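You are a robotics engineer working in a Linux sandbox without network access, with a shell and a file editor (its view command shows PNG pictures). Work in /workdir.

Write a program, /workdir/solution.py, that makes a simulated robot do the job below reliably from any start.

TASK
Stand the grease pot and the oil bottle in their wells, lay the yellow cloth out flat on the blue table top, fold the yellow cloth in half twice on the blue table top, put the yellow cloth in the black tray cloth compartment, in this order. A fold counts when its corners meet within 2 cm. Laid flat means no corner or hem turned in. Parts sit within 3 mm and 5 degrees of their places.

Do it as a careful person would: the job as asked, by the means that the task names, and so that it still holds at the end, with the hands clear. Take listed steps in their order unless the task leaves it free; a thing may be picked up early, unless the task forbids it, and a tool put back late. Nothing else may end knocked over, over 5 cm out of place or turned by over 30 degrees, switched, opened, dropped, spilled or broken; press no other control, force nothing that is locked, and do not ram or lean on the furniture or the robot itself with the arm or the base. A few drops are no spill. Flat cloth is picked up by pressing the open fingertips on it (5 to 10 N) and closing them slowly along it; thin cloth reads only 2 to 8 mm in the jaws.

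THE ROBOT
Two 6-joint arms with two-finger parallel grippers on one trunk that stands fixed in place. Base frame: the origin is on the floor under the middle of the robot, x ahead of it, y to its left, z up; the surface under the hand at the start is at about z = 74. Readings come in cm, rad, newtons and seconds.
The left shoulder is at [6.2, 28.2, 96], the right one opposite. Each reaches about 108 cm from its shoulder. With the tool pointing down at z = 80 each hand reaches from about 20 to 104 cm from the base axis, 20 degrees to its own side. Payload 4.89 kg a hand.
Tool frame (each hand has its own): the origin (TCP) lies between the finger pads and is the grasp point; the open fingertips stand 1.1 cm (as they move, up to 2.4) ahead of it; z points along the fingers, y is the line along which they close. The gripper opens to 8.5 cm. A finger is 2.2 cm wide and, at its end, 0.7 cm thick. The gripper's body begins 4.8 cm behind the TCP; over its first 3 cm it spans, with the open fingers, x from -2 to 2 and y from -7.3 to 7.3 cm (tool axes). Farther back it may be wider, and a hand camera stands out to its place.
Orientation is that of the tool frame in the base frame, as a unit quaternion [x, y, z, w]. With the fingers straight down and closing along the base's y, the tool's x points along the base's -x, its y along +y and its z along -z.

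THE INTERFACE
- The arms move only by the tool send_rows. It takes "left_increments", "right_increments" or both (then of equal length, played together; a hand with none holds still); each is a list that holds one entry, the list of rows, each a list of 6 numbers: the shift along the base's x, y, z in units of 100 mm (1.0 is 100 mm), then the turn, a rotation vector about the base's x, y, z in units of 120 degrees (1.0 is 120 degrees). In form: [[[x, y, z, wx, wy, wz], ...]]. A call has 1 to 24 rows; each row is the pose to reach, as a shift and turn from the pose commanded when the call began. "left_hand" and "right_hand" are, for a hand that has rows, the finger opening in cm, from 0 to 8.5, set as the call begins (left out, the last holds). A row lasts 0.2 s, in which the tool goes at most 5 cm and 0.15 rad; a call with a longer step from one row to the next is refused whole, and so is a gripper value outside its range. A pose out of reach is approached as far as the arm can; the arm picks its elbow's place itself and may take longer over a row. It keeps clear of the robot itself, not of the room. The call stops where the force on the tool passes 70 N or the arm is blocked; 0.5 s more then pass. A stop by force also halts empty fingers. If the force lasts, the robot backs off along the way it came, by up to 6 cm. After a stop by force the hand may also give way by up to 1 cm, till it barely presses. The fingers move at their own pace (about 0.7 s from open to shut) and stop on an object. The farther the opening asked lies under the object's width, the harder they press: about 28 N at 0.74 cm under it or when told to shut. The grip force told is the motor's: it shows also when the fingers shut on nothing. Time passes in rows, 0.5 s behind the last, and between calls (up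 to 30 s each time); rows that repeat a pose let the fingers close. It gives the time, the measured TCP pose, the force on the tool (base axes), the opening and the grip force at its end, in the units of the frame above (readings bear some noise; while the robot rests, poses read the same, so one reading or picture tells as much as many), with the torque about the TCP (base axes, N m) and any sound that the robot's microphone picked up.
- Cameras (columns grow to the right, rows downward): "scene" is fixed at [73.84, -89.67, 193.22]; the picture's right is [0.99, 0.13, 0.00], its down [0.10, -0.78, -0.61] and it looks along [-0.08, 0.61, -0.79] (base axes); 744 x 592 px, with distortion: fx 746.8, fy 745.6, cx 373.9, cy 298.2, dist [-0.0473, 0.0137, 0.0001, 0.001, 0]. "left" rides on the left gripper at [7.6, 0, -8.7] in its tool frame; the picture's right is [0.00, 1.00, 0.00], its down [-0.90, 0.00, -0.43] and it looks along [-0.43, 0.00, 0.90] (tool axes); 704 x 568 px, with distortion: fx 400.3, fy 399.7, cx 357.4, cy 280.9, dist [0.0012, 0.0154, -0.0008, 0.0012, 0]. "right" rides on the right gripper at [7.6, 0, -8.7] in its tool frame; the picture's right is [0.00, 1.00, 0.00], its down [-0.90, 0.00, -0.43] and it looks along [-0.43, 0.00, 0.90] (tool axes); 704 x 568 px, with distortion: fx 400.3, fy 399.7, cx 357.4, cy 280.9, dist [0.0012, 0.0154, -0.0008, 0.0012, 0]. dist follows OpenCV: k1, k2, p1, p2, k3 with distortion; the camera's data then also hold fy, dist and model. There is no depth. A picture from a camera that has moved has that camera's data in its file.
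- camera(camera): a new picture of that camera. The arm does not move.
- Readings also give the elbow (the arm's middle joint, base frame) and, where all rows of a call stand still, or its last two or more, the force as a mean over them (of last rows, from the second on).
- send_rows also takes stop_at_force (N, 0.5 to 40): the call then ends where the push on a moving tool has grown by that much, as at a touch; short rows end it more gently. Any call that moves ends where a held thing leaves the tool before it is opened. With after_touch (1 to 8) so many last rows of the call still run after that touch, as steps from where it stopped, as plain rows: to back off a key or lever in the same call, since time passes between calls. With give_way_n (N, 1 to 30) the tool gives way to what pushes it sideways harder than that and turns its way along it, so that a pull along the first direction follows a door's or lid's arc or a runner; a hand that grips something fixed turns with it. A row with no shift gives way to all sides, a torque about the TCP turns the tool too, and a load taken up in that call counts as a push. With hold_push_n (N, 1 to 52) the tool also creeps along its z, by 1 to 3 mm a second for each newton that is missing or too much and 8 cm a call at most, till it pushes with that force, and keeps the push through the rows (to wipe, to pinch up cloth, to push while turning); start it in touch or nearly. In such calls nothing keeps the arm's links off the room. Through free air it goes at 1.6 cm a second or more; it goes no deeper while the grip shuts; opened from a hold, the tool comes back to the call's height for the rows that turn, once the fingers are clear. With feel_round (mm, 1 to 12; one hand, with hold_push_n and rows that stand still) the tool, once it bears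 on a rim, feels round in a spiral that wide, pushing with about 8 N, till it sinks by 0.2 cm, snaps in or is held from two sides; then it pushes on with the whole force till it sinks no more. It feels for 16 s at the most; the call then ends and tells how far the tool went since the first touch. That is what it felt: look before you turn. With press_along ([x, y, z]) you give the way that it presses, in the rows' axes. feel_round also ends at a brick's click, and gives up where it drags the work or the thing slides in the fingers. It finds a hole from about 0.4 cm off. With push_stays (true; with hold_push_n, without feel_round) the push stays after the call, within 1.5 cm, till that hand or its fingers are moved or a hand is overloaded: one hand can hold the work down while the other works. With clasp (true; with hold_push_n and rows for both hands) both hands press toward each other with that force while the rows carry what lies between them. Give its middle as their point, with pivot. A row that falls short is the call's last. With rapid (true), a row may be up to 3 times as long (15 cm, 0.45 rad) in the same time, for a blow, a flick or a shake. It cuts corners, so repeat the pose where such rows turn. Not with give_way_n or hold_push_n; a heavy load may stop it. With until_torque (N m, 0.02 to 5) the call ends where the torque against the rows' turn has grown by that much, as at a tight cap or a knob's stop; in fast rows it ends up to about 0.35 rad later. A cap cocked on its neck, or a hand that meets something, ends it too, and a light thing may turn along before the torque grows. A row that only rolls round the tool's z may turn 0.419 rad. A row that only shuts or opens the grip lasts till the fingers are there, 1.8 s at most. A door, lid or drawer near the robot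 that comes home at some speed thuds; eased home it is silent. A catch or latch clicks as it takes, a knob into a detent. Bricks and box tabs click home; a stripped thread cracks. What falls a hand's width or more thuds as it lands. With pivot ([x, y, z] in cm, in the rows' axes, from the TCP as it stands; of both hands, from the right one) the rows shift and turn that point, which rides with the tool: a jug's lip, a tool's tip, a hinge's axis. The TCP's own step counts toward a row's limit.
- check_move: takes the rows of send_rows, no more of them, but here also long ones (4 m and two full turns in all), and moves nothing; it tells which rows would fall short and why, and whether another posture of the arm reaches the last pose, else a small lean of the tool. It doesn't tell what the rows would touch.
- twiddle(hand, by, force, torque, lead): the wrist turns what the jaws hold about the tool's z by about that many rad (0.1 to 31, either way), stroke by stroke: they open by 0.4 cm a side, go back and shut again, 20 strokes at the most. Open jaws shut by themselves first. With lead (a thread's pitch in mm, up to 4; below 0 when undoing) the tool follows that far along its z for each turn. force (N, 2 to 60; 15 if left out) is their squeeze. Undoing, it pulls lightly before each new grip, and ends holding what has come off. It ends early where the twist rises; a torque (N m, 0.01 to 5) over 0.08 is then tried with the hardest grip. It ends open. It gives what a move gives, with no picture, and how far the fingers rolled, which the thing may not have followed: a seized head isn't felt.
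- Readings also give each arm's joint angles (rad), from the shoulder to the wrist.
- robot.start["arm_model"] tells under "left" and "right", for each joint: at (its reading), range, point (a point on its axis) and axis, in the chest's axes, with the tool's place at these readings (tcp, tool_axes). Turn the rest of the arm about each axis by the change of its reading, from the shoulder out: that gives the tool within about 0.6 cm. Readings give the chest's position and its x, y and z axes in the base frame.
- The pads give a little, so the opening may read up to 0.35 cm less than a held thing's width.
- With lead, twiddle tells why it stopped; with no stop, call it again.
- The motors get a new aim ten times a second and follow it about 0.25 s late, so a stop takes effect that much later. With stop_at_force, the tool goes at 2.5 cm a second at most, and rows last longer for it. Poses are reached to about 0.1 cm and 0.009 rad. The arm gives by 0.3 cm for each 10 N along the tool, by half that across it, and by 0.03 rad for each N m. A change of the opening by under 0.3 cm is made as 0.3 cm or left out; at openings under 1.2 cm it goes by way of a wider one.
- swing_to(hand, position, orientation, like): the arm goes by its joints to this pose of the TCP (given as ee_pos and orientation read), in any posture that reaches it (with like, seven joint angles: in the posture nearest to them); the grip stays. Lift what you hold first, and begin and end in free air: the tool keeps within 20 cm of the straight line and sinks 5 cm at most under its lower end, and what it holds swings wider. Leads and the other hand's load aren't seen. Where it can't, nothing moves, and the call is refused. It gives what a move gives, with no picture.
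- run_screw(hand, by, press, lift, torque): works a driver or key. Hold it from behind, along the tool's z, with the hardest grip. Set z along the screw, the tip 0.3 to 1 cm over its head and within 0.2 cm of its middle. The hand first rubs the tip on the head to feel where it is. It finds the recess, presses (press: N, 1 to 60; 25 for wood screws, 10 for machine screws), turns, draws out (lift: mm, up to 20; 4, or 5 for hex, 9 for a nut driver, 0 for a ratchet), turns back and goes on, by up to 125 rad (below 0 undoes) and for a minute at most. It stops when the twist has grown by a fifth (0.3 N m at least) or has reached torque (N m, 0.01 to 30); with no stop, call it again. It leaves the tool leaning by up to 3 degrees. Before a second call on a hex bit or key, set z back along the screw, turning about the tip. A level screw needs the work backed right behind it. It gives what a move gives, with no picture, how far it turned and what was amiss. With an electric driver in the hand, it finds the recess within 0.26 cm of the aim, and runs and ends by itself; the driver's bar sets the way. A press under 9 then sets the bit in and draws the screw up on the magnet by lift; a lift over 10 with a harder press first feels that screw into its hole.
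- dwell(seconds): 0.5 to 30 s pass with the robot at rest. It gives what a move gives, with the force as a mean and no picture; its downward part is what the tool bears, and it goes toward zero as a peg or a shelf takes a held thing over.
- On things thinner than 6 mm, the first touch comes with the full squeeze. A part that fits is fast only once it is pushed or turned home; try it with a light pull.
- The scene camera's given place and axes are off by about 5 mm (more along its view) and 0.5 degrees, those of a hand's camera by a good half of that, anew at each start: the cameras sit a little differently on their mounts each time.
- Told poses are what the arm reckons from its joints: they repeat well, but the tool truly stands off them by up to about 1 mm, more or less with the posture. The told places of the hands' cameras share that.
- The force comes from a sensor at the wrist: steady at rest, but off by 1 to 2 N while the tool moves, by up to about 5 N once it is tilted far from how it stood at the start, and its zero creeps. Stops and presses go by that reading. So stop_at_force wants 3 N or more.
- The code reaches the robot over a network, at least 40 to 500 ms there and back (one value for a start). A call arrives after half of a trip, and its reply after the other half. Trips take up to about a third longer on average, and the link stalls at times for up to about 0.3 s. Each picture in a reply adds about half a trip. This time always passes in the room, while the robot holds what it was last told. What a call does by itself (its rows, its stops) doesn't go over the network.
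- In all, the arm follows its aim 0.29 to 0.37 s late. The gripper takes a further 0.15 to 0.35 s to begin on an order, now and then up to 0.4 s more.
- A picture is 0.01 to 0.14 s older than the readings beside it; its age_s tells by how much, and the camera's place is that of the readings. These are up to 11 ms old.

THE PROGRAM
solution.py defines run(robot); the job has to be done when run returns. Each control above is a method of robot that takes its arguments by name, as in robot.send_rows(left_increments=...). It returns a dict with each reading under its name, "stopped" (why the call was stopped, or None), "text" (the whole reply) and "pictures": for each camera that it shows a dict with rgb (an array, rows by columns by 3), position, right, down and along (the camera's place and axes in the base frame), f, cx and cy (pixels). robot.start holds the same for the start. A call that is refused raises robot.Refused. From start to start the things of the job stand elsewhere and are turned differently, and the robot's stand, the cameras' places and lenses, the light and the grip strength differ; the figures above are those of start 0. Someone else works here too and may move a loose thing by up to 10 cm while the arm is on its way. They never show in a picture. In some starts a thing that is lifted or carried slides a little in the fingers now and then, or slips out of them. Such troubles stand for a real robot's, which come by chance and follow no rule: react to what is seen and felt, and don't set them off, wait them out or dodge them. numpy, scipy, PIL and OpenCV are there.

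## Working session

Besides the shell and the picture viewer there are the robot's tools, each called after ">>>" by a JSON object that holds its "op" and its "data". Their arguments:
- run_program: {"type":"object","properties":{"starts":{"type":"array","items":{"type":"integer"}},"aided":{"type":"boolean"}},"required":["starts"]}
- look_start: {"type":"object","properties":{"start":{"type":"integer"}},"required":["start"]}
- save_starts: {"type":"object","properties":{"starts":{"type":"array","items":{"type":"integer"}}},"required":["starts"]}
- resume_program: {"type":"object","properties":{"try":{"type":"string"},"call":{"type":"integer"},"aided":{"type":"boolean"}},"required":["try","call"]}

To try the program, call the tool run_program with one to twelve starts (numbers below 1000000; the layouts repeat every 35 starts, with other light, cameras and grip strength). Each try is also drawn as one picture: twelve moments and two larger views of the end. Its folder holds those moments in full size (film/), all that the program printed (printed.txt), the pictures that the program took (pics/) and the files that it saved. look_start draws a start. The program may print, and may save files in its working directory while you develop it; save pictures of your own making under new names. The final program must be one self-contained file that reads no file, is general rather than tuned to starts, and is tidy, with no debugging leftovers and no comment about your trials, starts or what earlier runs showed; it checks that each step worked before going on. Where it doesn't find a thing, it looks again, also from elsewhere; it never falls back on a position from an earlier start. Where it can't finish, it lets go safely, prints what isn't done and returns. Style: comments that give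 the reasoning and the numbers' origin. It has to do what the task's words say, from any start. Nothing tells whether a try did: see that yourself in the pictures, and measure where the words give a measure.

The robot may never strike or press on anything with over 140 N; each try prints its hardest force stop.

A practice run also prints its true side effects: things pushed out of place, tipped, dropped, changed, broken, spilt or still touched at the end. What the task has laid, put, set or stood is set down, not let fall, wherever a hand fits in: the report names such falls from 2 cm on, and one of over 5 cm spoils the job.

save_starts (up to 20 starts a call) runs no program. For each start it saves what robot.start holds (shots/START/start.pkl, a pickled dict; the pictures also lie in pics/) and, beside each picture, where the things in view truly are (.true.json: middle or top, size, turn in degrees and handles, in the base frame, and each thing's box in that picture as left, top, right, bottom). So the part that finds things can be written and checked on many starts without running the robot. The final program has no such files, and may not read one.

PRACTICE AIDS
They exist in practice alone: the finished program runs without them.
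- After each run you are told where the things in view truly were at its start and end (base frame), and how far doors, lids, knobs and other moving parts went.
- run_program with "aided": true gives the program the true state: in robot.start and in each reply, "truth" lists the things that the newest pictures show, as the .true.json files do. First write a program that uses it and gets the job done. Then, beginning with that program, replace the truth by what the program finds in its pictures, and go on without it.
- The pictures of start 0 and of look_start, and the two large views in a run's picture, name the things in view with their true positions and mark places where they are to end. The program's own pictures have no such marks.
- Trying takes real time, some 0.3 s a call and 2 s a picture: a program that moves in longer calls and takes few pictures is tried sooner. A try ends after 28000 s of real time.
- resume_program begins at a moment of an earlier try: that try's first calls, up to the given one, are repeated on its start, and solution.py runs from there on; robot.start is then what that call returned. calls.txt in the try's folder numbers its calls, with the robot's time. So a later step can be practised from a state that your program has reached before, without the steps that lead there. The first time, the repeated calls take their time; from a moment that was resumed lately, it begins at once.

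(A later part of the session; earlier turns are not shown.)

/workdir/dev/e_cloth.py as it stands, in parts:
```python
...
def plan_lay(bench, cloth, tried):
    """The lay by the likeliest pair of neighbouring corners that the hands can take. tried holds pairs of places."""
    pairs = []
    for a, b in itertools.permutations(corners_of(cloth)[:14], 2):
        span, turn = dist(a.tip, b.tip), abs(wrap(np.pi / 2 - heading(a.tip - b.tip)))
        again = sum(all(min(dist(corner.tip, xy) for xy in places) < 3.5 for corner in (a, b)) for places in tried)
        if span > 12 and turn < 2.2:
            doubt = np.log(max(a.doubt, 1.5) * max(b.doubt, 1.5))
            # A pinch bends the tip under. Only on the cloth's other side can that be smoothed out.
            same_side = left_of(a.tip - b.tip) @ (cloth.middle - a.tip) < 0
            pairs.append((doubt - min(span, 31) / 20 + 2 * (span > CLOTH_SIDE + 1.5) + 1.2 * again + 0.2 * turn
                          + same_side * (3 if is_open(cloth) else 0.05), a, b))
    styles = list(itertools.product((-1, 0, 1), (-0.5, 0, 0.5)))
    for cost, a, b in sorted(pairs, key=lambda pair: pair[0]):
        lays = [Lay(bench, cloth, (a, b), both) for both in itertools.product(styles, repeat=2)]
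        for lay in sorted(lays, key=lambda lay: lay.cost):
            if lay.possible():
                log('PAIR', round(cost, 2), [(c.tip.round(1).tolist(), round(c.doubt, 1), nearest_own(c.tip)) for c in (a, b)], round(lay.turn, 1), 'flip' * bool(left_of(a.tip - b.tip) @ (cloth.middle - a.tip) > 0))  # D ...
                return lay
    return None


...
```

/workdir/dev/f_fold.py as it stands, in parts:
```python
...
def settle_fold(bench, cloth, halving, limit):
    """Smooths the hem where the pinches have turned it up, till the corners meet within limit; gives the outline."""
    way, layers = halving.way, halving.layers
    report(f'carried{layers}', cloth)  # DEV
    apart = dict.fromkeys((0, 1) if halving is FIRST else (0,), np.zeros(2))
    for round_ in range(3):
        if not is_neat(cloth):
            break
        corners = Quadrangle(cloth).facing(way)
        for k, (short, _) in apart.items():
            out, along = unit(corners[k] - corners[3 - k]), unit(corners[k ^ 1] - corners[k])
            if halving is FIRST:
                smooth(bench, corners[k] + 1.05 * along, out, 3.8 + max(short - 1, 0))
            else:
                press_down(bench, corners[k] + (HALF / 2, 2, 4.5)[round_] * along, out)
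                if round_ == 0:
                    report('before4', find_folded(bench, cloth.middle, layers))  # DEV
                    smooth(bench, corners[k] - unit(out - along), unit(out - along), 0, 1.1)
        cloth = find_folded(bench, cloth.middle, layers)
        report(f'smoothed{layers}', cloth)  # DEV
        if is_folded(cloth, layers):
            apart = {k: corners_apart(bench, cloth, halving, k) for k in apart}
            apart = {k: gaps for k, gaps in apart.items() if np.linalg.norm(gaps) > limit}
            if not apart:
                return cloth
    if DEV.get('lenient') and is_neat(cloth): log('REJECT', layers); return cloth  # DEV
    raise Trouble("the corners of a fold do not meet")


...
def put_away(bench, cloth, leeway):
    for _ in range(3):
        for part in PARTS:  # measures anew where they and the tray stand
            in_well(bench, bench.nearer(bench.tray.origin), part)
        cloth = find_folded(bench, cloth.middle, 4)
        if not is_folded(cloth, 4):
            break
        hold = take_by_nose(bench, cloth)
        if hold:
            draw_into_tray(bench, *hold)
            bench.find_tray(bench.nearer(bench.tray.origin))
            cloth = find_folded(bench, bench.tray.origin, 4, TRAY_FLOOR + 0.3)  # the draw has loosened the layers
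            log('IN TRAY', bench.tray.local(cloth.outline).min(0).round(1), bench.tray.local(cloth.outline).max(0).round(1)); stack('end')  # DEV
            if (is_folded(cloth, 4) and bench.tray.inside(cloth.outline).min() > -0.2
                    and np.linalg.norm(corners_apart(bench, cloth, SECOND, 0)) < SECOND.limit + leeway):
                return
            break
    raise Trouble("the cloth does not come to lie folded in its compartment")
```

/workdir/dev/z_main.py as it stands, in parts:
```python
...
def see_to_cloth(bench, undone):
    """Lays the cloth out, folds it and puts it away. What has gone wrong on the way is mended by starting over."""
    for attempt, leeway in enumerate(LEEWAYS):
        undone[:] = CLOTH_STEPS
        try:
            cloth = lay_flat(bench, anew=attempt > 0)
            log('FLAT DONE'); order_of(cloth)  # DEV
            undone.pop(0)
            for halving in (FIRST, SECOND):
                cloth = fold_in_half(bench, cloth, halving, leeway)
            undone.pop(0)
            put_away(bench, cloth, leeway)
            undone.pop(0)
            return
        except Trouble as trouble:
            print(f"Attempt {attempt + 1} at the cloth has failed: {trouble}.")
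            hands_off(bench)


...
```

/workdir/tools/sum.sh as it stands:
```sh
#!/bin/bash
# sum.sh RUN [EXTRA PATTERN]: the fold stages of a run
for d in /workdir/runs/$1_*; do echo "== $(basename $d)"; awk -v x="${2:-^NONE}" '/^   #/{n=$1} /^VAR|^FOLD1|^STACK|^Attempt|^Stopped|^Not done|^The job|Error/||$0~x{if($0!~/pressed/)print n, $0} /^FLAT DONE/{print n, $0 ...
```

```bash
cd /workdir; tools/sum.sh 068 '^APART 4|^WEDGED' | grep -v 'carried2' | sed 's/ at the cloth has failed//; s/the cloth does not come to lie folded in its compartment/tray/; s/the corners of a fold do not meet/fold/; s/smoothed/s/; s/carried/c/; s/before/b/; s/ z \[.*//; s/^#[0-9]* \(b4\|s4\|APART\|WEDGED\)/  \1/; s/ n4//' | cut -c1-110
```

```text
== 068_start811
#208 FLAT DONE
#256 s2 [0.8 0.1 0.8] [ 0.1 -1.2 1.2]
#278 c4 3d 2.2 xy 1.6 [[0,-0.2,1.4],[0.6,-0.7,1.1],[-0.6,0.4,2.1],[0,0.6,0]]
  b4 3d 2.2 xy 1.6 [[-0.1,-0.3,1.2],[0.6,-0.7,1.1],[-0.5,0.4,2.1],[0.1,0.6,0]]
  s4 3d 2.3 xy 2 [[-0.2,-0.2,0.5],[0.5,-0.6,0.4],[-1,0.1,1.2],[0.8,0.9,0]]
  APART 4 0 [2.5 0.7] [-0.3 -0.4] true [1.5 1.8] dz 1.2 3d 2.3
  s4 3d 2.3 xy 1.9 [[-0.1,-0.3,0.5],[0.3,-0.6,0.4],[-0.9,0.1,1.3],[0.8,0.9,0]]
  APART 4 0 [2.5 0.2] [-0.2 -0.3] true [1.4 1.7] dz 1.3 3d 2.3
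  s4 3d 2.3 xy 1.9 [[-0.1,-0.3,0.5],[0.2,-0.5,0.5],[-0.8,-0.2,1.2],[0.8,0.9,0]]
  APART 4 0 [0.4 0.2] [-0.1 -0.3] true [1.4 1.6] dz 1.2 3d 2.3
  WEDGED 0.85 0 0.37 41.9
#349 end 3d 1.6 xy 1.2 [[0.1,-0.1,1.1],[0.5,-0.2,1.1],[-0.5,0.4,1.9],[0,-0.1,0.4]]
  APART 4 0 [2.7 0.2] [0. 0.1] true [0.6 1. ] dz 1.5 3d 1.6
#351 Attempt 1: tray.
#763 FLAT DONE
#811 s2 [0.2 0.7 1.4] [0.3 0.3 0.7]
#833 c4 3d 2.5 xy 2 [[0,-0.3,0.6],[0.2,-0.3,0.7],[0.1,1.4,1.5],[-0.3,-0.6,0.1]]
  b4 3d 2.2 xy 1.7 [[-0.1,-0.3,0.5],[0.2,-0.3,0.6],[0.1,1.2,1.5],[-0.3,-0.5,0.2]]
  s4 3d 1.6 xy 1.1 [[0.1,-0.2,0.3],[0.2,-0.3,0.4],[-0.2,0.7,1.2],[0,-0.4,0.1]]
  APART 4 0 [0.2 0.2] [-0.6 -0.5] true [1.1 0.4] dz 1.1 3d 1.6
  WEDGED 0.85 0 0.54 41.5
#882 end 3d 2.4 xy 1.9 [[0,-0.3,0.9],[0.2,-0.2,1],[0,1.2,1.9],[-0.3,-0.6,0.4]]
  APART 4 0 [0.9 0.8] [ 0.2 -0.2] true [1.9 0.5] dz 1.5 3d 2.4
#894 The job is done.
== 068_start815
#124 FLAT DONE
#181 s2 [-0.1 -0.9 0.3] [ 0. -0.2 0.3]
#202 c4 3d 1.8 xy 1.1 [[-0.1,-0.2,0.2],[0.2,-0.3,0.5],[-0.1,0.8,1.5],[0,-0.2,0]]
  b4 3d 1.5 xy 1.1 [[0,-0.3,0.2],[0.2,-0.3,0.4],[-0.3,0.7,1.2],[0,-0.2,0]]
  s4 3d 1.2 xy 1.1 [[0.1,-0.2,0.1],[0.3,-0.2,0.4],[-0.6,0.5,0.8],[0.2,0,0]]
  APART 4 0 [0.5 0.2] [-0.4 -0.3] true [0.7 0.9] dz 0.8 3d 1.2
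  WEDGED 0.85 0 0.8 7.9
  WEDGED 0.85 0 0.8 9.3
#258 end 3d 1.8 xy 1.6 [[0.1,-0.3,0.5],[0.4,-0.2,0.8],[-0.6,0.9,1.2],[0.2,-0.4,0.4]]
#258 Attempt 1: tray.
#436 FLAT DONE
#484 s2 [ 0.3 -0.4 0.2] [ 0.7 -0.1 1.6]
#505 c4 3d 1.9 xy 0.9 [[0,-0.4,0.9],[0.3,0.1,1.4],[-0.3,0.6,1.7],[0,-0.2,0]]
  b4 3d 1.9 xy 1.2 [[0,-0.4,0.8],[0.3,0,1.3],[-0.4,0.7,1.5],[0.1,-0.3,0]]
  s4 3d 1.3 xy 1.1 [[0.1,-0.3,0.4],[0.1,-0.1,0.9],[-0.6,0.5,0.7],[0.3,-0.2,0]]
  APART 4 0 [1.1 0.2] [-0.6 -0.2] true [0.7 1. ] dz 0.9 3d 1.3
  WEDGED 0.85 0 0.92 24.4
  WEDGED 0.85 0 0.92 24.2
#561 end 3d 2.4 xy 2.2 [[0.1,-0.2,1.1],[0.4,0.1,1.6],[-0.7,1.1,1.3],[0.3,-0.9,0.4]]
  APART 4 0 [2.6 0.9] [1.5 0.3] true [2. 1.1] dz 1.2 3d 2.4
#563 Attempt 2: tray.
#700 FLAT DONE
== 068_start822
#205 FLAT DONE
#253 s2 [0.5 0. 1.3] [0.2 0.1 1. ]
#274 c4 3d 2 xy 0.9 [[0,-0.3,0.5],[0,0.2,0.7],[-0.1,0.5,1.8],[0.1,-0.4,0]]
  b4 3d 1.8 xy 0.6 [[0,-0.1,0.3],[-0.1,0.3,0.5],[0,-0.1,1.8],[0.1,-0.3,0]]
  s4 3d 1.2 xy 0.9 [[0.2,0.1,0.1],[0,0.4,0.2],[-0.4,-0.4,0.8],[0.4,0.1,0]]
  APART 4 0 [0. 0.2] [-0.1 -0.6] true [0.8 0.8] dz 0.8 3d 1.2
  WEDGED 0.85 0 0.43 33.3
#323 end 3d 1.3 xy 0.5 [[0.1,-0.2,0.6],[0,0.2,0.7],[-0.2,0.2,1.6],[0.1,-0.1,0.4]]
  APART 4 0 [0.4 0.2] [-0.1 -0.2] true [0.4 0.3] dz 1.2 3d 1.3
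#335 The job is done.
== 068_start823
#241 FLAT DONE
#289 s2 [ 0. -0.1 1.4] [0.1 0.1 0.1]
#310 c4 3d 3.8 xy 2.3 [[-0.6,-0.4,0.4],[0.7,-0.7,0.3],[0.5,1.5,3.2],[-0.7,-0.5,0.2]]
  b4 3d 1.8 xy 1.4 [[-0.4,0,0.3],[0.9,-0.3,0.3],[0,0.5,1.6],[-0.5,-0.1,0.2]]
  s4 3d 1.9 xy 1.9 [[-0.4,0.1,0.3],[1.3,-0.2,0.3],[-0.6,0.1,0.6],[-0.4,0.1,0.2]]
  APART 4 0 [0.1 0.2] [-0.6 -0.8] true [0.2 1.9] dz 0.4 3d 1.9
  WEDGED 0.85 0 0.8 23.9
  WEDGED 0.85 0 0.36 28.9
#366 end 3d 2 xy 1.9 [[-0.4,-0.1,0.7],[1.4,-0.1,0.7],[-0.5,0.3,1.2],[-0.5,-0.2,0.6]]
  APART 4 0 [0.6 0.4] [-0.2 -0.4] true [0.5 1.9] dz 0.6 3d 2
#378 The job is done.
== 068_start824
#148 FLAT DONE
#196 s2 [ 0.9 -0.5 -0.2] [1. 0. 0.]
#217 s2 [ 1.1 -0.6 -0.1] [ 1. -0.1 0. ]
#236 s2 [ 1.5 -0.4 -0.7] [1. 0. 0.]
#238 Attempt 1: fold.
#522 FLAT DONE
#570 s2 [0.1 0. 0.2] [-0.2 0.2 0.1]
#592 c4 3d 1.5 xy 1.5 [[-0.5,0.2,0.1],[0.4,-0.6,0.4],[0.2,0.9,0.7],[-0.1,-0.4,0.1]]
  b4 3d 1.6 xy 1.5 [[-0.5,0.2,0.1],[0.3,-0.6,0.4],[0.3,0.9,0.8],[-0.1,-0.4,0.1]]
  s4 3d 1.4 xy 1.3 [[-0.3,0.3,0.1],[0.1,-0.6,0.1],[0.1,0.7,0.6],[0,-0.3,0]]
  APART 4 0 [1.5 1.5] [ 0.7 -0.4] true [1.3 0.4] dz 0.6 3d 1.4
  s4 3d 1.4 xy 1.3 [[-0.2,0.1,0.2],[0,-0.4,0.3],[-0.1,0.8,0.6],[0.1,-0.4,0.2]]
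  APART 4 0 [1.4 0.3] [ 0.2 -0.4] true [1.3 0.3] dz 0.4 3d 1.4
  WEDGED 0.85 0 0.4 20.8
#652 end 3d 2.8 xy 2.8 [[0,0,0.8],[0.1,-0.3,0.9],[-0.5,1.5,0.8],[0.5,-1.1,1.2]]
  APART 4 0 [2.7 0.3] [2.5 0.1] true [2.6 0.7] dz 0.4 3d 2.8
#654 Attempt 2: tray.
== 068_start825
#310 FLAT DONE
#358 s2 [-0.1 -0.1 0.3] [-0.4 0.6 1.3]
#379 c4 3d 2.8 xy 2.5 [[-0.3,0.5,1.3],[0.3,-1,1.5],[-0.6,1.3,1.6],[0.5,-0.9,0.3]]
  b4 3d 2.2 xy 2.1 [[-0.4,0.8,1],[0.4,-1,0.9],[-0.5,0.9,1.4],[0.6,-0.5,0.2]]
  s4 3d 2.1 xy 2.1 [[-0.3,0.8,0.6],[0.2,-1.2,0.4],[-0.6,0.8,0.9],[0.7,-0.5,0.1]]
  APART 4 0 [1.8 0.2] [ 0.7 -0.5] true [1.9 1.4] dz 0.8 3d 2.1
  s4 3d 2.2 xy 2.1 [[-0.4,0.8,0.6],[0.1,-1.1,0.4],[-0.5,0.9,0.9],[0.8,-0.5,0.1]]
  APART 4 0 [1.8 0.3] [ 0.6 -0.3] true [1.9 1.5] dz 0.8 3d 2.2
  s4 3d 2.3 xy 2.2 [[-0.3,0.8,0.6],[0.2,-1.2,0.6],[-0.6,0.9,1],[0.8,-0.5,0.1]]
  APART 4 0 [1.9 0.7] [ 1. -0.3] true [2. 1.5] dz 0.9 3d 2.3
#420 Attempt 1: fold.
#671 FLAT DONE
#728 s2 [-0.2 -0.3 0.1] [ 0.7 -0.5 -0.2]
#749 c4 3d 1.5 xy 1.4 [[0.8,-0.4,0.3],[-0.4,0.1,1],[-0.3,0.5,0.9],[0.1,-0.1,0.4]]
  b4 3d 1.6 xy 1.5 [[0.8,-0.4,0.2],[-0.5,0,0.7],[-0.5,0.4,0.8],[0.1,-0.1,0.4]]
== 068_start826
#467 FLAT DONE
#515 s2 [1.2 1. 1.2] [-0.1 0.3 0.1]
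#546 c4 3d 24 xy 23.9 [[-2.8,-5,0.2],[-1.4,-6,0.6],[6.8,16.5,0.2],[-2.8,-5.3,0]]
#546 Attempt 1: fold.
#726 FLAT DONE
#774 s2 [ 0.5 -0.1 0.1] [0.1 0.1 0.3]
#795 c4 3d 1.6 xy 1.4 [[-0.2,-0.1,0.8],[0.6,-0.2,1.9],[-0.4,0.8,1.2],[-0.1,-0.3,0.7]]
  b4 3d 1.6 xy 1.6 [[-0.1,-0.2,0.6],[0.5,-0.4,1.5],[-0.5,0.8,1],[0,-0.4,0.6]]
  s4 3d 1.8 xy 1.7 [[0.1,-0.1,0.6],[0.2,-0.6,1],[-0.5,0.9,0.5],[0.2,-0.1,0.5]]
  APART 4 0 [1.1 0.3] [-0.2 -0.4] true [1.5 0.8] dz 0.5 3d 1.8
  WEDGED 0.85 0 0.76 14.7
== 068_start827
#327 FLAT DONE
#375 s2 [-0.3 -0.3 1.2] [-0.9 0.3 0.5]
#396 c4 3d 2.2 xy 1.6 [[-0.6,-0.1,0.5],[-0.4,-0.1,0.7],[0.9,0.5,2],[0.2,-0.3,0.3]]
  b4 3d 2.2 xy 1.3 [[-0.5,-0.1,0.4],[-0.4,-0.2,0.6],[0.5,0.7,2.1],[0.4,-0.4,0.2]]
  s4 3d 1.5 xy 1.3 [[-0.1,0.1,0.3],[-0.5,-0.3,0.2],[0.2,0.7,1],[0.3,-0.6,0.3]]
  APART 4 0 [0.2 0.9] [0.2 0.2] true [1.3 0.8] dz 0.8 3d 1.5
  WEDGED 0.85 -0.1 0.99 19.1
  WEDGED 0.85 -0.1 0.99 19
#453 end 3d 2.4 xy 2.3 [[-0.1,-0.4,0.9],[-0.2,-0.1,1],[0.1,1.3,1.4],[0.4,-1,0.9]]
  APART 4 0 [1. 0.6] [1.4 0. ] true [2.3 0.6] dz 0.5 3d 2.4
#465 The job is done.
== 068_start828
#306 FLAT DONE
#354 s2 [ 0. -0.3 1.3] [ 0. -0.5 0. ]
#375 c4 3d 2.4 xy 1 [[0.1,-0.4,0.4],[-0.2,-0.2,1.2],[0.1,0.6,2.6],[0.1,0,0.4]]
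  b4 3d 2.4 xy 0.9 [[0.1,-0.4,0.4],[-0.3,-0.2,1.1],[0.1,0.5,2.6],[0,0,0.4]]
  s4 3d 1.9 xy 1 [[0.4,-0.3,0.3],[-0.1,-0.1,0.6],[-0.5,0.1,1.9],[0.3,0.2,0.3]]
  APART 4 0 [0.3 0.2] [-0.4 -0.5] true [0.5 0.9] dz 1.6 3d 1.9
  WEDGED 0.85 -0.1 0.35 39.8
#425 end 3d 1.7 xy 1.1 [[0.3,-0.2,0.9],[-0.1,0,1.2],[-0.5,0.6,2.1],[0.2,-0.3,0.8]]
  APART 4 0 [1.2 0.3] [0.3 0. ] true [0.9 0.8] dz 1.3 3d 1.7
#437 The job is done.
== 068_start829
#69 Stopped: the tray's labels are not to be made out.
#71 Not done: stand the grease pot in its well; stand the oil bottle in its well; lay the cloth out flat; fold
== 068_start830
#157 FLAT DONE
#206 s2 [ 0.4 -0.3 -0.2] [0.4 0.4 0.1]
#227 c4 3d 1 xy 1 [[0.5,0.1,0.7],[0,-0.2,1],[-0.4,0.5,0.6],[0,-0.3,0.6]]
  b4 3d 1.1 xy 1.1 [[0.5,0.1,0.5],[0,-0.2,0.9],[-0.6,0.3,0.5],[0,-0.3,0.5]]
  s4 3d 1.8 xy 1.8 [[0.8,0.3,0.3],[0,-0.2,0.5],[-1,0.1,0],[0.2,-0.1,0.2]]
  APART 4 0 [0.1 0. ] [-0.6 -0.1] true [0.5 1.8] dz 0.5 3d 1.8
  WEDGED 0.85 0 0.56 3.4
#276 end 3d 1.5 xy 1.5 [[0.6,-0.1,0.8],[0.2,-0.1,1.2],[-0.8,0.4,0.7],[-0.1,-0.4,0.9]]
  APART 4 0 [0.9 0.1] [0.1 0.1] true [0.8 1.4] dz 0.5 3d 1.5
#288 The job is done.
== 068_start838
#194 FLAT DONE
#242 s2 [-0.1 -0.2 0.5] [0.1 0.7 1.1]
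#263 c4 3d 1.5 xy 1.3 [[0.1,0.1,0.4],[0,-0.2,1.1],[-0.3,0.6,0.9],[0.3,-0.5,0]]
  b4 3d 1.4 xy 1.1 [[0.1,0.1,0.3],[0,-0.2,1],[-0.5,0.4,0.9],[0.3,-0.4,0]]
  s4 3d 1.5 xy 1.2 [[0.3,0.4,0.2],[0,-0.2,0.5],[-0.7,0.1,0.8],[0.5,-0.2,0]]
  APART 4 0 [0.3 0.2] [-1.5 0. ] true [0.6 1.2] dz 0.8 3d 1.5
  WEDGED 0.85 -0.2 0.68 23.6
  WEDGED 0.85 -0.2 0.44 27.6
#320 end 3d 1.7 xy 1.5 [[0.2,0.2,0.7],[-0.1,-0.1,1.2],[-0.5,0.6,1.2],[0.3,-0.8,0.4]]
#320 Attempt 1: tray.
#564 FLAT DONE
#612 s2 [ 0.6 -0.1 1. ] [0. 0.3 0.7]
#633 c4 3d 2.4 xy 1.6 [[0,-0.3,0.6],[0.2,-0.1,0.7],[-0.3,1,1.9],[0.1,-0.6,0.2]]
  b4 3d 2.4 xy 1.7 [[0,-0.3,0.5],[0.1,-0.1,0.7],[-0.3,1.1,1.9],[0.1,-0.6,0.2]]
  s4 3d 1.9 xy 1.6 [[0.2,-0.3,0.3],[0,0,0.3],[-0.6,0.7,1.1],[0.5,-0.5,0.1]]
  APART 4 0 [1.2 0.2] [-0.1 -0.4] true [1.2 1.1] dz 1 3d 1.9
  WEDGED 0.85 0 0.56 17.6
#682 end 3d 2 xy 1.9 [[0.1,0,0.8],[0.1,0.1,0.9],[-0.6,0.8,1.7],[0.4,-0.8,1]]
  APART 4 0 [1.8 1.5] [-0.4 0. ] true [1.5 1.1] dz 0.9 3d 2
#684 Attempt 2: tray.
```

```bash
cd /workdir && ls dev tools && wc -l dev/*.py && cat build.sh && cat tools/sum.sh
```

```text
dev:
0_head.py
a_core.py
b_vision.py
bak052
bak055
bak064
bak067
c_bench.py
d_parts.py
dbg.py
e1.py
e10.py
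e11.py
e12.py
e13.py
e14.py
e15.py
e16.py
e17.py
e18.py
e19.py
e2.py
e20.py
e3.py
e4.py
e5.py
e6.py
e7.py
e8.py
e9.py
e_cloth.py
explib.py
f_fold.py
old_e_cloth_029.txt
old_e_cloth_040.txt
old_f_fold_029.txt
old_f_fold_046.txt
r1.py
r10.py
r11.py
r12.py
r13.py
r14.py
r15.py
r16.py
r2.py
r3.py
r4.py
r5.py
r6.py
r7.py
r8.py
r9.py
t_all.py
t_flat.py
t_one.py
t_parts.py
x2.py
x_common.py
x_more.py
x_new.py
x_vis.py
z_main.py

tools:
dig.sh
dry.py
ed.py
grid.py
mock.py
mont.py
names.py
off.py
pick.py
pk.py
rows.py
seq.py
st.py
sum.sh
     5 dev/0_head.py
   263 dev/a_core.py
   137 dev/b_vision.py
   225 dev/c_bench.py
   292 dev/d_parts.py
    84 dev/dbg.py
    32 dev/e1.py
    38 dev/e10.py
    37 dev/e11.py
    43 dev/e12.py
    47 dev/e13.py
    22 dev/e14.py
    10 dev/e15.py
    53 dev/e16.py
    11 dev/e17.py
    19 dev/e18.py
    65 dev/e19.py
    29 dev/e2.py
    10 dev/e20.py
    15 dev/e3.py
    25 dev/e4.py
    15 dev/e5.py
    49 dev/e6.py
    98 dev/e7.py
    42 dev/e8.py
    59 dev/e9.py
   602 dev/e_cloth.py
    74 dev/explib.py
   322 dev/f_fold.py
     5 dev/r1.py
    20 dev/r10.py
     6 dev/r11.py
     5 dev/r12.py
     9 dev/r13.py
    14 dev/r14.py
    33 dev/r15.py
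     9 dev/r16.py
    35 dev/r2.py
    21 dev/r3.py
    24 dev/r4.py
    14 dev/r5.py
    24 dev/r6.py
    18 dev/r7.py
    21 dev/r8.py
    23 dev/r9.py
    13 dev/t_all.py
    10 dev/t_flat.py
    13 dev/t_one.py
     8 dev/t_parts.py
    46 dev/x2.py
   212 dev/x_common.py
    62 dev/x_more.py
    63 dev/x_new.py
    19 dev/x_vis.py
    62 dev/z_main.py
  3512 total
#!/bin/bash
# build.sh MAIN : development build;  build.sh final : the program itself
cd /workdir
if [ "$1" = final ]; then
  cat dev/0_head.py dev/a_core.py dev/b_vision.py dev/c_bench.py dev/d_parts.py dev/e_cloth.py dev/f_fold.py dev/z_main.py | grep -v '# DEV$' > solution.py
else
  cat dev/0_head.py dev/a_core.py dev/b_vision.py dev/c_bench.py dev/d_parts.py dev/e_cloth.py dev/f_fold.py dev/z_main.py dev/dbg.py "$@" > solution.py
fi
python3 tools/names.py; python3 -c "compile(open('/workdir/solution.py').read(),'s','exec')"
#!/bin/bash
# sum.sh RUN [EXTRA PATTERN]: the fold stages of a run
for d in /workdir/runs/$1_*; do echo "== $(basename $d)"; awk -v x="${2:-^NONE}" '/^   #/{n=$1} /^VAR|^FOLD1|^STACK|^Attempt|^Stopped|^Not done|^The job|Error/||$0~x{if($0!~/pressed/)print n, $0} /^FLAT DONE/{print n, $0}' $d/log.txt | sed -E 's/\([0-3], \[/[/g; s/\]\)/]/g; s/\.0\b//g; s/, /,/g; s/  */ /g; s/-0\b([^.])/0\1/g; s/STACK |FOLD1 |T-B //g; s/Pinch//' | cut -c1-130; done
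```

```bash
cd /workdir && cat dev/f_fold.py
```

```text
# ---------------------------------------------------------------------------
# Folding. One side of the cloth is pinched up, carried over in an arc and laid
# on the other side, whose corners the hands look at on the way.
# ---------------------------------------------------------------------------

HALF = CLOTH_SIDE / 2
LAYER = 0.125  # what each layer adds to the height at which the outline is seen


class Halving(NamedTuple):
    """One of the two folds."""
    way: np.ndarray
    layers: int     # afterwards
    pinches: tuple
    least: float    # what the jaws read at least when they hold all the layers
    lag: float      # by how much the lower half is still the longer when the hands look, if it is to end even
    limit: float    # how far apart the corners may lie


# The corners are to meet within 2 cm, and the height of the layers takes up part of that.
FIRST = Halving(-AHEAD, 2, (PLAIN, LEANING, SCOOP), EMPTY, 0.8, 1.3)
SECOND = Halving(-left_of(AHEAD), 4, (SCOOP,) * 3, 0.3, 2.4, 1.6)


class Carry(NamedTuple):
    """One place on the side that is carried over."""
    start: np.ndarray   # where the edge is pinched
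    goal: np.ndarray    # where that place is to lie
    corner: np.ndarray  # next to the goal; the hand looks at it on the way
    aside: np.ndarray   # along the side, towards that corner
    length: float       # of the edge that is halved there


class Fold(NamedTuple):
    carries: dict  # by hand
    grips: dict
    way: np.ndarray
    lean: float    # of the fingers as they let go

    def releases(self, shifts=None):
        """Where the hands let go, if the goals have moved by shifts."""
        places, starts = [], [grip.poses()[1][:2] for grip in self.grips.values()]
        for (hand, carry), start in zip(self.carries.items(), starts):
            places.append(carry.goal + ((start - carry.start) @ carry.aside) * carry.aside
                          - self.grips[hand].pinches[0].holds() * self.way + (shifts[hand] if shifts else 0))
        # A hem that is pulled taut between two hands would spring back when let go.
        excess = max(dist(places[0], places[-1]) - dist(starts[0], starts[-1]) + 0.1, 0) * unit(places[-1] - places[0])
        return dict(zip(self.carries, (places[0] + excess / 2, places[-1] - excess / 2)))

    def arcs(self, shifts=None):
        """The poses from grip to release. The cloth hangs straight under the fingers, so that it drags nothing along."""
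        arcs, low = {}, release_height(self.lean)
        for hand, release in self.releases(shifts).items():
            grip = self.grips[hand].poses()[1]
            top = dist(grip[:2], release) / 2 - 1.5
            stations = [(0.02, 1.8, 0), (0.2, 0.45 * top, 0), (0.46, top, 0), (0.55, top - 0.5, 0.2),
                        (0.8, low + 0.4 * (top - low), 0.8), (0.88, low + 0.24 * (top - low), 0.9), (1, low, 1)]
            arcs[hand] = [within_reach(hand, pose(grip[:2] + share * (release - grip[:2]), TABLE_Z + z, grip[3],
                                                  -leaning * self.lean * self.way)) for share, z, leaning in stations]
        return arcs


def carries_for(cloth, halving):
    """The long side is taken by its ends, where a corner that hung free would curl under.

    The doubled cloth is stiff enough to be carried by its middle, which leaves its corners uncreased.
    Seen along the second fold's way, these corners are on the right.
    """
    right_goal, left_goal, left, right = Quadrangle(cloth).facing(halving.way)
    aside = unit(right + right_goal - left - left_goal)
    if halving is SECOND:
        return [Carry((right + left - 0.4 * aside) / 2, (right_goal + left_goal) / 2, right_goal, aside, dist(right, right_goal))]
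    return [Carry(start - 1.3 * out, goal - 1.3 * out, goal, out, dist(start, goal))
            for start, goal, out in ((right, right_goal, aside), (left, left_goal, -aside))]


def plan_fold(bench, cloth, halving):
    """Which hand takes which place, and how, or None. Leaning at the pinch is bad, and leaning at the release is good."""
    carries, plans = carries_for(cloth, halving), []
    way = unit(sum(carry.goal - carry.start for carry in carries))
    for hands, turns, lean in itertools.product(itertools.permutations(HANDS, len(carries)),
                                                itertools.product((-1, 0, 1), repeat=len(carries)), LEANS):
        grips = {hand: Grip(hand, carry.start, way, -carry.aside, closing_along(way, turn * np.pi), halving.pinches)
                 for hand, carry, turn in zip(hands, carries, turns)}
        fold = Fold(dict(zip(hands, carries)), grips, way, lean)
        if (all(grip.possible(bench) for grip in grips.values())
                and passable(bench, {hand: grip.poses() for hand, grip in grips.items()}, 0) and passable(bench, fold.arcs(), 0.5)):
            plans.append((sum(6 * abs(grip.poses()[0][4:] @ grip.along) + fold.arcs()[hand][-1][4:] @ way
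                              + (towards(grip.yaw) @ grip.along < 0) for hand, grip in grips.items()), fold))
    return min(plans, key=lambda plan: plan[0])[1] if plans else None


def shift_of(shot, carry, way, lag):
    """How far the release has to move. What the shot does not show counts as being in place.

    The pinch drags the cloth along, which shows in the two hems at the corner. And it may have
    taken up less cloth than was meant; then the crease lies too far from that corner.
    """
    axes = np.array([way, carry.aside])

    def rim(z):
        view = TopView(shot, carry.corner - HALF / 2 * way, 30, z, 15)
        cloth = cv2.morphologyEx(view.yellow().astype(np.uint8), cv2.MORPH_OPEN, disc(2))
        edge = (cloth > cv2.erode(cloth, disc(1))) & (cv2.erode(view.seen.astype(np.uint8), disc(4)) > 0)
        return (view.places[edge] - carry.corner) @ axes.T

    def line(offsets, k, near, within):
        found = offsets[(np.abs(offsets[:, k] - near) < within) & (np.abs(offsets[:, 1 - k] - shift[1 - k] + 2.8) < 1.5), k]
        return np.median(found) if len(found) > 15 else near

    shift, hems = np.zeros(2), rim(CLOTH_Z + 0.1)
    for k in (0, 1, 0):
        shift[k] = line(hems, k, 0, 2.5)
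    lower = shift[0] - line(rim(TABLE_Z + 0.8), 0, shift[0] - HALF - 0.8, 4)
    log('SHIFT', shift.round(2), round(2 * lower - carry.length, 2))  # DEV
    return shift @ axes + np.clip(2 * lower - carry.length - lag, 0, 1.3) * way


def carry_over(bench, fold, lag):
    body = bench.body
    body.carry({hand: poses[:-1] for hand, poses in fold.arcs().items()}, speed=1.5)
    arcs = fold.arcs({hand: shift_of(bench.shoot(hand), carry, fold.way, lag) for hand, carry in fold.carries.items()})
    body.carry({hand: poses[-1:] for hand, poses in arcs.items()}, speed=1)
    log('HELD', [(body.gap(h), body.force(h).round(1).tolist()) for h in fold.grips])  # DEV
    let_go_of_hem(body, list(fold.grips), fold.way)


def find_folded(bench, near, layers, floor=TABLE_Z):
    return find_cloth(bench, near, 38, floor + LAYER * layers)


def is_folded(cloth, layers):
    """Whether the outline is about the rectangle that so many layers make, with no flap turned back on it."""
    if not is_neat(cloth):
        return False
    quad = Quadrangle(cloth)
    excess = np.sort(quad.sides) - [HALF, HALF, 4 * HALF / layers, 4 * HALF / layers]
    log('FOLDED?', layers, excess.round(1), quad.missing.round(1), quad.dents.round(1), 'ridges', len(ridges_of(cloth, 1)), len(ridges_of(cloth, 3.5)))  # DEV
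    return np.abs(excess).max() < 1.8 and quad.missing.max() < 1.5 and quad.dents.max() < 1.2 and len(ridges_of(cloth, 3.5)) < 100


def stagger(view, corner, out, along):
    """Next to the corner, how far the innermost edge that shows lies behind the outline.

    A layer's edge is a thin line of shade or light, several times as sharp as the cloth's grain.
    """
    shade = np.log(view.rgb[..., :2].sum(axis=2) + 0.05)
    fine, coarse = (gaussian_filter(shade, np.where(np.abs(out) > 0.7, across, 5)) for across in (0.7, 2.5))
    depth, aside = (corner - view.places) @ out, (corner - view.places) @ along
    sharp, near = np.abs(fine - coarse), (depth < 4.5) & (np.abs(aside - 3) < 2.2)
    sharp = near & (sharp > max(0.006, 4.5 * np.median(sharp[(depth > 3.5) & (aside > 1.5)])))
    _, labels, stats, _ = cv2.connectedComponentsWithStats(cv2.dilate(sharp.astype(np.uint8), disc(1)))
    lines = sharp & (stats[labels, cv2.CC_STAT_WIDTH if abs(out[0]) > 0.7 else cv2.CC_STAT_HEIGHT] > 1.5 * view.scale)
    cloth = cv2.morphologyEx(view.yellow().astype(np.uint8), cv2.MORPH_OPEN, disc(2)) > 0
    strips = [near & (np.abs(aside - place) < 0.15) for place in np.arange(1.0, 2.7, 0.4)]
    return np.median([depth[lines & strip].max(initial=-9) - depth[cloth & strip].min(initial=9) for strip in strips]) - 0.25


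def corners_apart(bench, cloth, halving, k):
    """How far the corners at the k-th end of the open side lie apart: along the fold's way, and across it.

    An upper layer that ends short shows its edge in a close view. One that overhangs hides the others,
    but makes the outline longer by half as much, or wider by as much.
    """
    corners = Quadrangle(cloth).facing(halving.way)
    axes = np.array([unit(corners[k] - corners[3 - k]), unit(corners[k] - corners[k ^ 1])])
    shot = bench.look(bench.nearer(corners[k]), corners[k], 20, heading(-axes.sum(0)))
    view = TopView(shot, corners[k] - 2 * axes.sum(0), 9, cloth.view.z, 20)
    short = [stagger(view, corners[k], *pair) for pair in (axes, axes[::-1])]
    over = [2 * (dist(corners[k], corners[3 - k]) - HALF - 0.2), dist(corners[k], corners[k ^ 1]) - 4 * HALF / halving.layers - 0.5]
    log('APART', halving.layers, k, np.round(short, 1), np.round(over, 1), true_apart(corners[k], axes))  # DEV
    return np.max([short, over, (0, 0)], axis=0)


def settle_fold(bench, cloth, halving, limit):
    """Smooths the hem where the pinches have turned it up, till the corners meet within limit; gives the outline."""
    way, layers = halving.way, halving.layers
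    report(f'carried{layers}', cloth)  # DEV
    apart = dict.fromkeys((0, 1) if halving is FIRST else (0,), np.zeros(2))
    for round_ in range(3):
        if not is_neat(cloth):
            break
        corners = Quadrangle(cloth).facing(way)
        for k, (short, _) in apart.items():
            out, along = unit(corners[k] - corners[3 - k]), unit(corners[k ^ 1] - corners[k])
            if halving is FIRST:
                smooth(bench, corners[k] + 1.05 * along, out, 3.8 + max(short - 1, 0))
            else:
                press_down(bench, corners[k] + (HALF / 2, 2, 4.5)[round_] * along, out)
                if round_ == 0:
                    report('before4', find_folded(bench, cloth.middle, layers))  # DEV
                    smooth(bench, corners[k] - unit(out - along), unit(out - along), 0, 1.1)
        cloth = find_folded(bench, cloth.middle, layers)
        report(f'smoothed{layers}', cloth)  # DEV
        if is_folded(cloth, layers):
            apart = {k: corners_apart(bench, cloth, halving, k) for k in apart}
            apart = {k: gaps for k, gaps in apart.items() if np.linalg.norm(gaps) > limit}
            if not apart:
                return cloth
    if DEV.get('lenient') and is_neat(cloth): log('REJECT', layers); return cloth  # DEV
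    raise Trouble("the corners of a fold do not meet")


def fold_in_half(bench, cloth, halving, leeway):
    """Gives the outline afterwards."""
    for _ in range(3):
        fold = plan_fold(bench, cloth, halving)
        if fold is None:
            raise Trouble("the cloth lies out of reach for folding")
        log('FOLD plan', list(fold.grips), fold.lean, [g.poses()[0][3:].round(2).tolist() for g in fold.grips.values()], [a[-1][4:].round(2).tolist() for a in fold.arcs().values()])  # DEV
        idle = {hand: PARK[hand] for hand in HANDS if hand not in fold.grips and dist(bench.body.at(hand), PARK[hand]) > 1}
        if idle:
            bench.travel(idle)
        grips = take(bench, cloth, fold.grips, halving.least)
        if grips:
            carry_over(bench, fold._replace(grips=grips), halving.lag)
            cloth = find_folded(bench, cloth.middle + HALF / 2 * fold.way, halving.layers)
            return settle_fold(bench, cloth, halving, halving.limit + leeway)
        cloth = find_folded(bench, cloth.middle, halving.layers // 2)
        if not (unevenness(cloth) <= 1 if halving is FIRST else is_folded(cloth, 2)):
            break
    raise Trouble("the cloth cannot be pinched up for a fold")


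# ---------------------------------------------------------------------------
# Putting the packet away. Pinched from above it would open, so one hand pins
# it while the other slides a finger under its folded edge, the nose; by that
# it is drawn over the tray's wall.
# ---------------------------------------------------------------------------

BITE = 3.6  # how far the fingers reach over and under the nose


def take_by_nose(bench, cloth):
    """Grips the packet's nose with the left hand; gives the way in which the nose points and the hand's skew to it, or None."""
    body, gap, pin_gap = bench.body, 3.0, 5.0
    quad = Quadrangle(cloth)
    corners = quad.facing(bench.tray.axes[1])
    out = -left_of(unit(corners[1] - corners[0]))
    offsets = cloth.outline - quad.middle
    nose = quad.middle + out * np.max(offsets[np.abs(offsets @ left_of(out)) < 1.5] @ out)

    def wedge(inside, z=TABLE_Z, aside=0.0):
        """The pose with the lower finger's outer edge so far under the nose, at height z."""
        reach, short, back = gap / 2 + 0.7, tips_short(gap), towards(heading(out) + skew)
        return pose(nose + aside * left_of(out) - inside * out - (reach * np.cos(lean) + short * np.sin(lean)) * back,
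                    z + reach * np.sin(lean) - short * np.cos(lean), closing_along(back, 0), -lean * back)

    # As flat and as square to the nose as leaves the wrist clear of the bottle.
    for lean, skew in ((0.85, 0), (0.85, -0.1), (0.85, -0.2), (0.8, -0.2), (0.75, -0.3), (0.7, -0.4)):
        pin = within_reach("right", pose(nose - 6 * out, TABLE_Z, closing_along(left_of(out), heading(out)), (1.15 - lean) * out))
        if passable(bench, {"left": [wedge(-2), wedge(BITE)], "right": [pin, pin]}, 0.4):
            break
    else:
        raise Trouble("the folded cloth lies out of reach")
    if not hover(bench, cloth, {"right": raised(pin, 10), "left": wedge(-4, TABLE_Z + 8)}, {"right": pin_gap, "left": gap}):
        return None
    body.move({"right": raised(pin, 3 - tips_short(pin_gap))})
    body.move({"right": raised(pin, -1.5)}, speed=0.5, stop_at_force=4)
    body.stay(["right"], 2, hold_push_n=4, push_stays=True)
    body.move({"left": wedge(-2, TABLE_Z + 1)})
    body.move({"left": wedge(-2, TABLE_Z - 1)}, speed=0.5, stop_at_force=3)
    z = body.at("left")[2] - wedge(-2, 0)[2] + 0.05
    for again in (False, True):
        # Sawing from side to side, the finger works its way under the nose instead of pushing it.
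        body.follow({"left": [wedge(-2, z)] + [wedge(inside, z, 0.9 * (-1)**k * (0 < k < 12))
                                               for k, inside in enumerate(np.linspace(-0.7, BITE, 13))]}, speed=0.5)
        body.picture('left')  # DEV
        body.set_jaws({"left": 1.5})
        body.set_jaws({"left": 0})
        log('WEDGED', lean, skew, body.gap('left'), body.squeeze('left'))  # DEV
        if again or body.gap("left") < 0.6:  # four flat layers read 0.4, a nose that has been pushed up twice as much
            break
        body.set_jaws({"left": gap})
    body.follow(bench.ways_to({"right": PARK["right"]})[0])
    if holding(body, ["left"]):
        return out, skew
    let_go_of_nose(body, out)
    return None


def let_go_of_nose(body, out):
    body.set_jaws({"left": 2.5})
    off = body.at("left") + [*(1.5 * out), 0.5, 0, 0, 0]
    backwards = np.r_[-axes_of(off)[:, 2], 0, 0, 0]
    body.follow({"left": [off, off + 5 * backwards, raised(off + 6 * backwards, 5)]}, speed=1)


def draw_into_tray(bench, out, skew):
    """Draws the packet by its raised nose over the wall, with its open corners trailing, and lets go."""
    body, across, tail = bench.body, bench.tray.axes[1], HALF - BITE
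    start, back = body.at("left"), towards(heading(across) + skew)
    flat = np.linalg.norm(start[4:])
    stations = [(-4, 5, flat), (tail - 1, 5, flat), (tail + 1, 4.5, flat - 0.05), (tail + 2.85, 1.9, 0.7)]  # past the wall, height, lean
    way = [start + [*(0.3 * out), 1.5, 0, 0, 0], pose(start[:2] + 3 * out, TABLE_Z + 5, start[3], start[4:])]
    way += [pose(bench.tray.point((0, TRAY_LOW[1] + past)), TABLE_Z + z, closing_along(back, start[3]), -lean * back)
            for past, z, lean in stations]
    log('DRAW room', [round(min(bench.room('left', p) for p in between(a, b, 6)), 1) for a, b in zip([start] + way, way)])  # DEV
    body.carry({"left": way}, speed=1)
    let_go_of_nose(body, across)


def put_away(bench, cloth, leeway):
    for _ in range(3):
        for part in PARTS:  # measures anew where they and the tray stand
            in_well(bench, bench.nearer(bench.tray.origin), part)
        cloth = find_folded(bench, cloth.middle, 4)
        if not is_folded(cloth, 4):
            break
        hold = take_by_nose(bench, cloth)
        if hold:
            draw_into_tray(bench, *hold)
            bench.find_tray(bench.nearer(bench.tray.origin))
            cloth = find_folded(bench, bench.tray.origin, 4, TRAY_FLOOR + 0.3)  # the draw has loosened the layers
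            log('IN TRAY', bench.tray.local(cloth.outline).min(0).round(1), bench.tray.local(cloth.outline).max(0).round(1)); stack('end')  # DEV
            if (is_folded(cloth, 4) and bench.tray.inside(cloth.outline).min() > -0.2
                    and np.linalg.norm(corners_apart(bench, cloth, SECOND, 0)) < SECOND.limit + leeway):
                return
            break
    raise Trouble("the cloth does not come to lie folded in its compartment")
```

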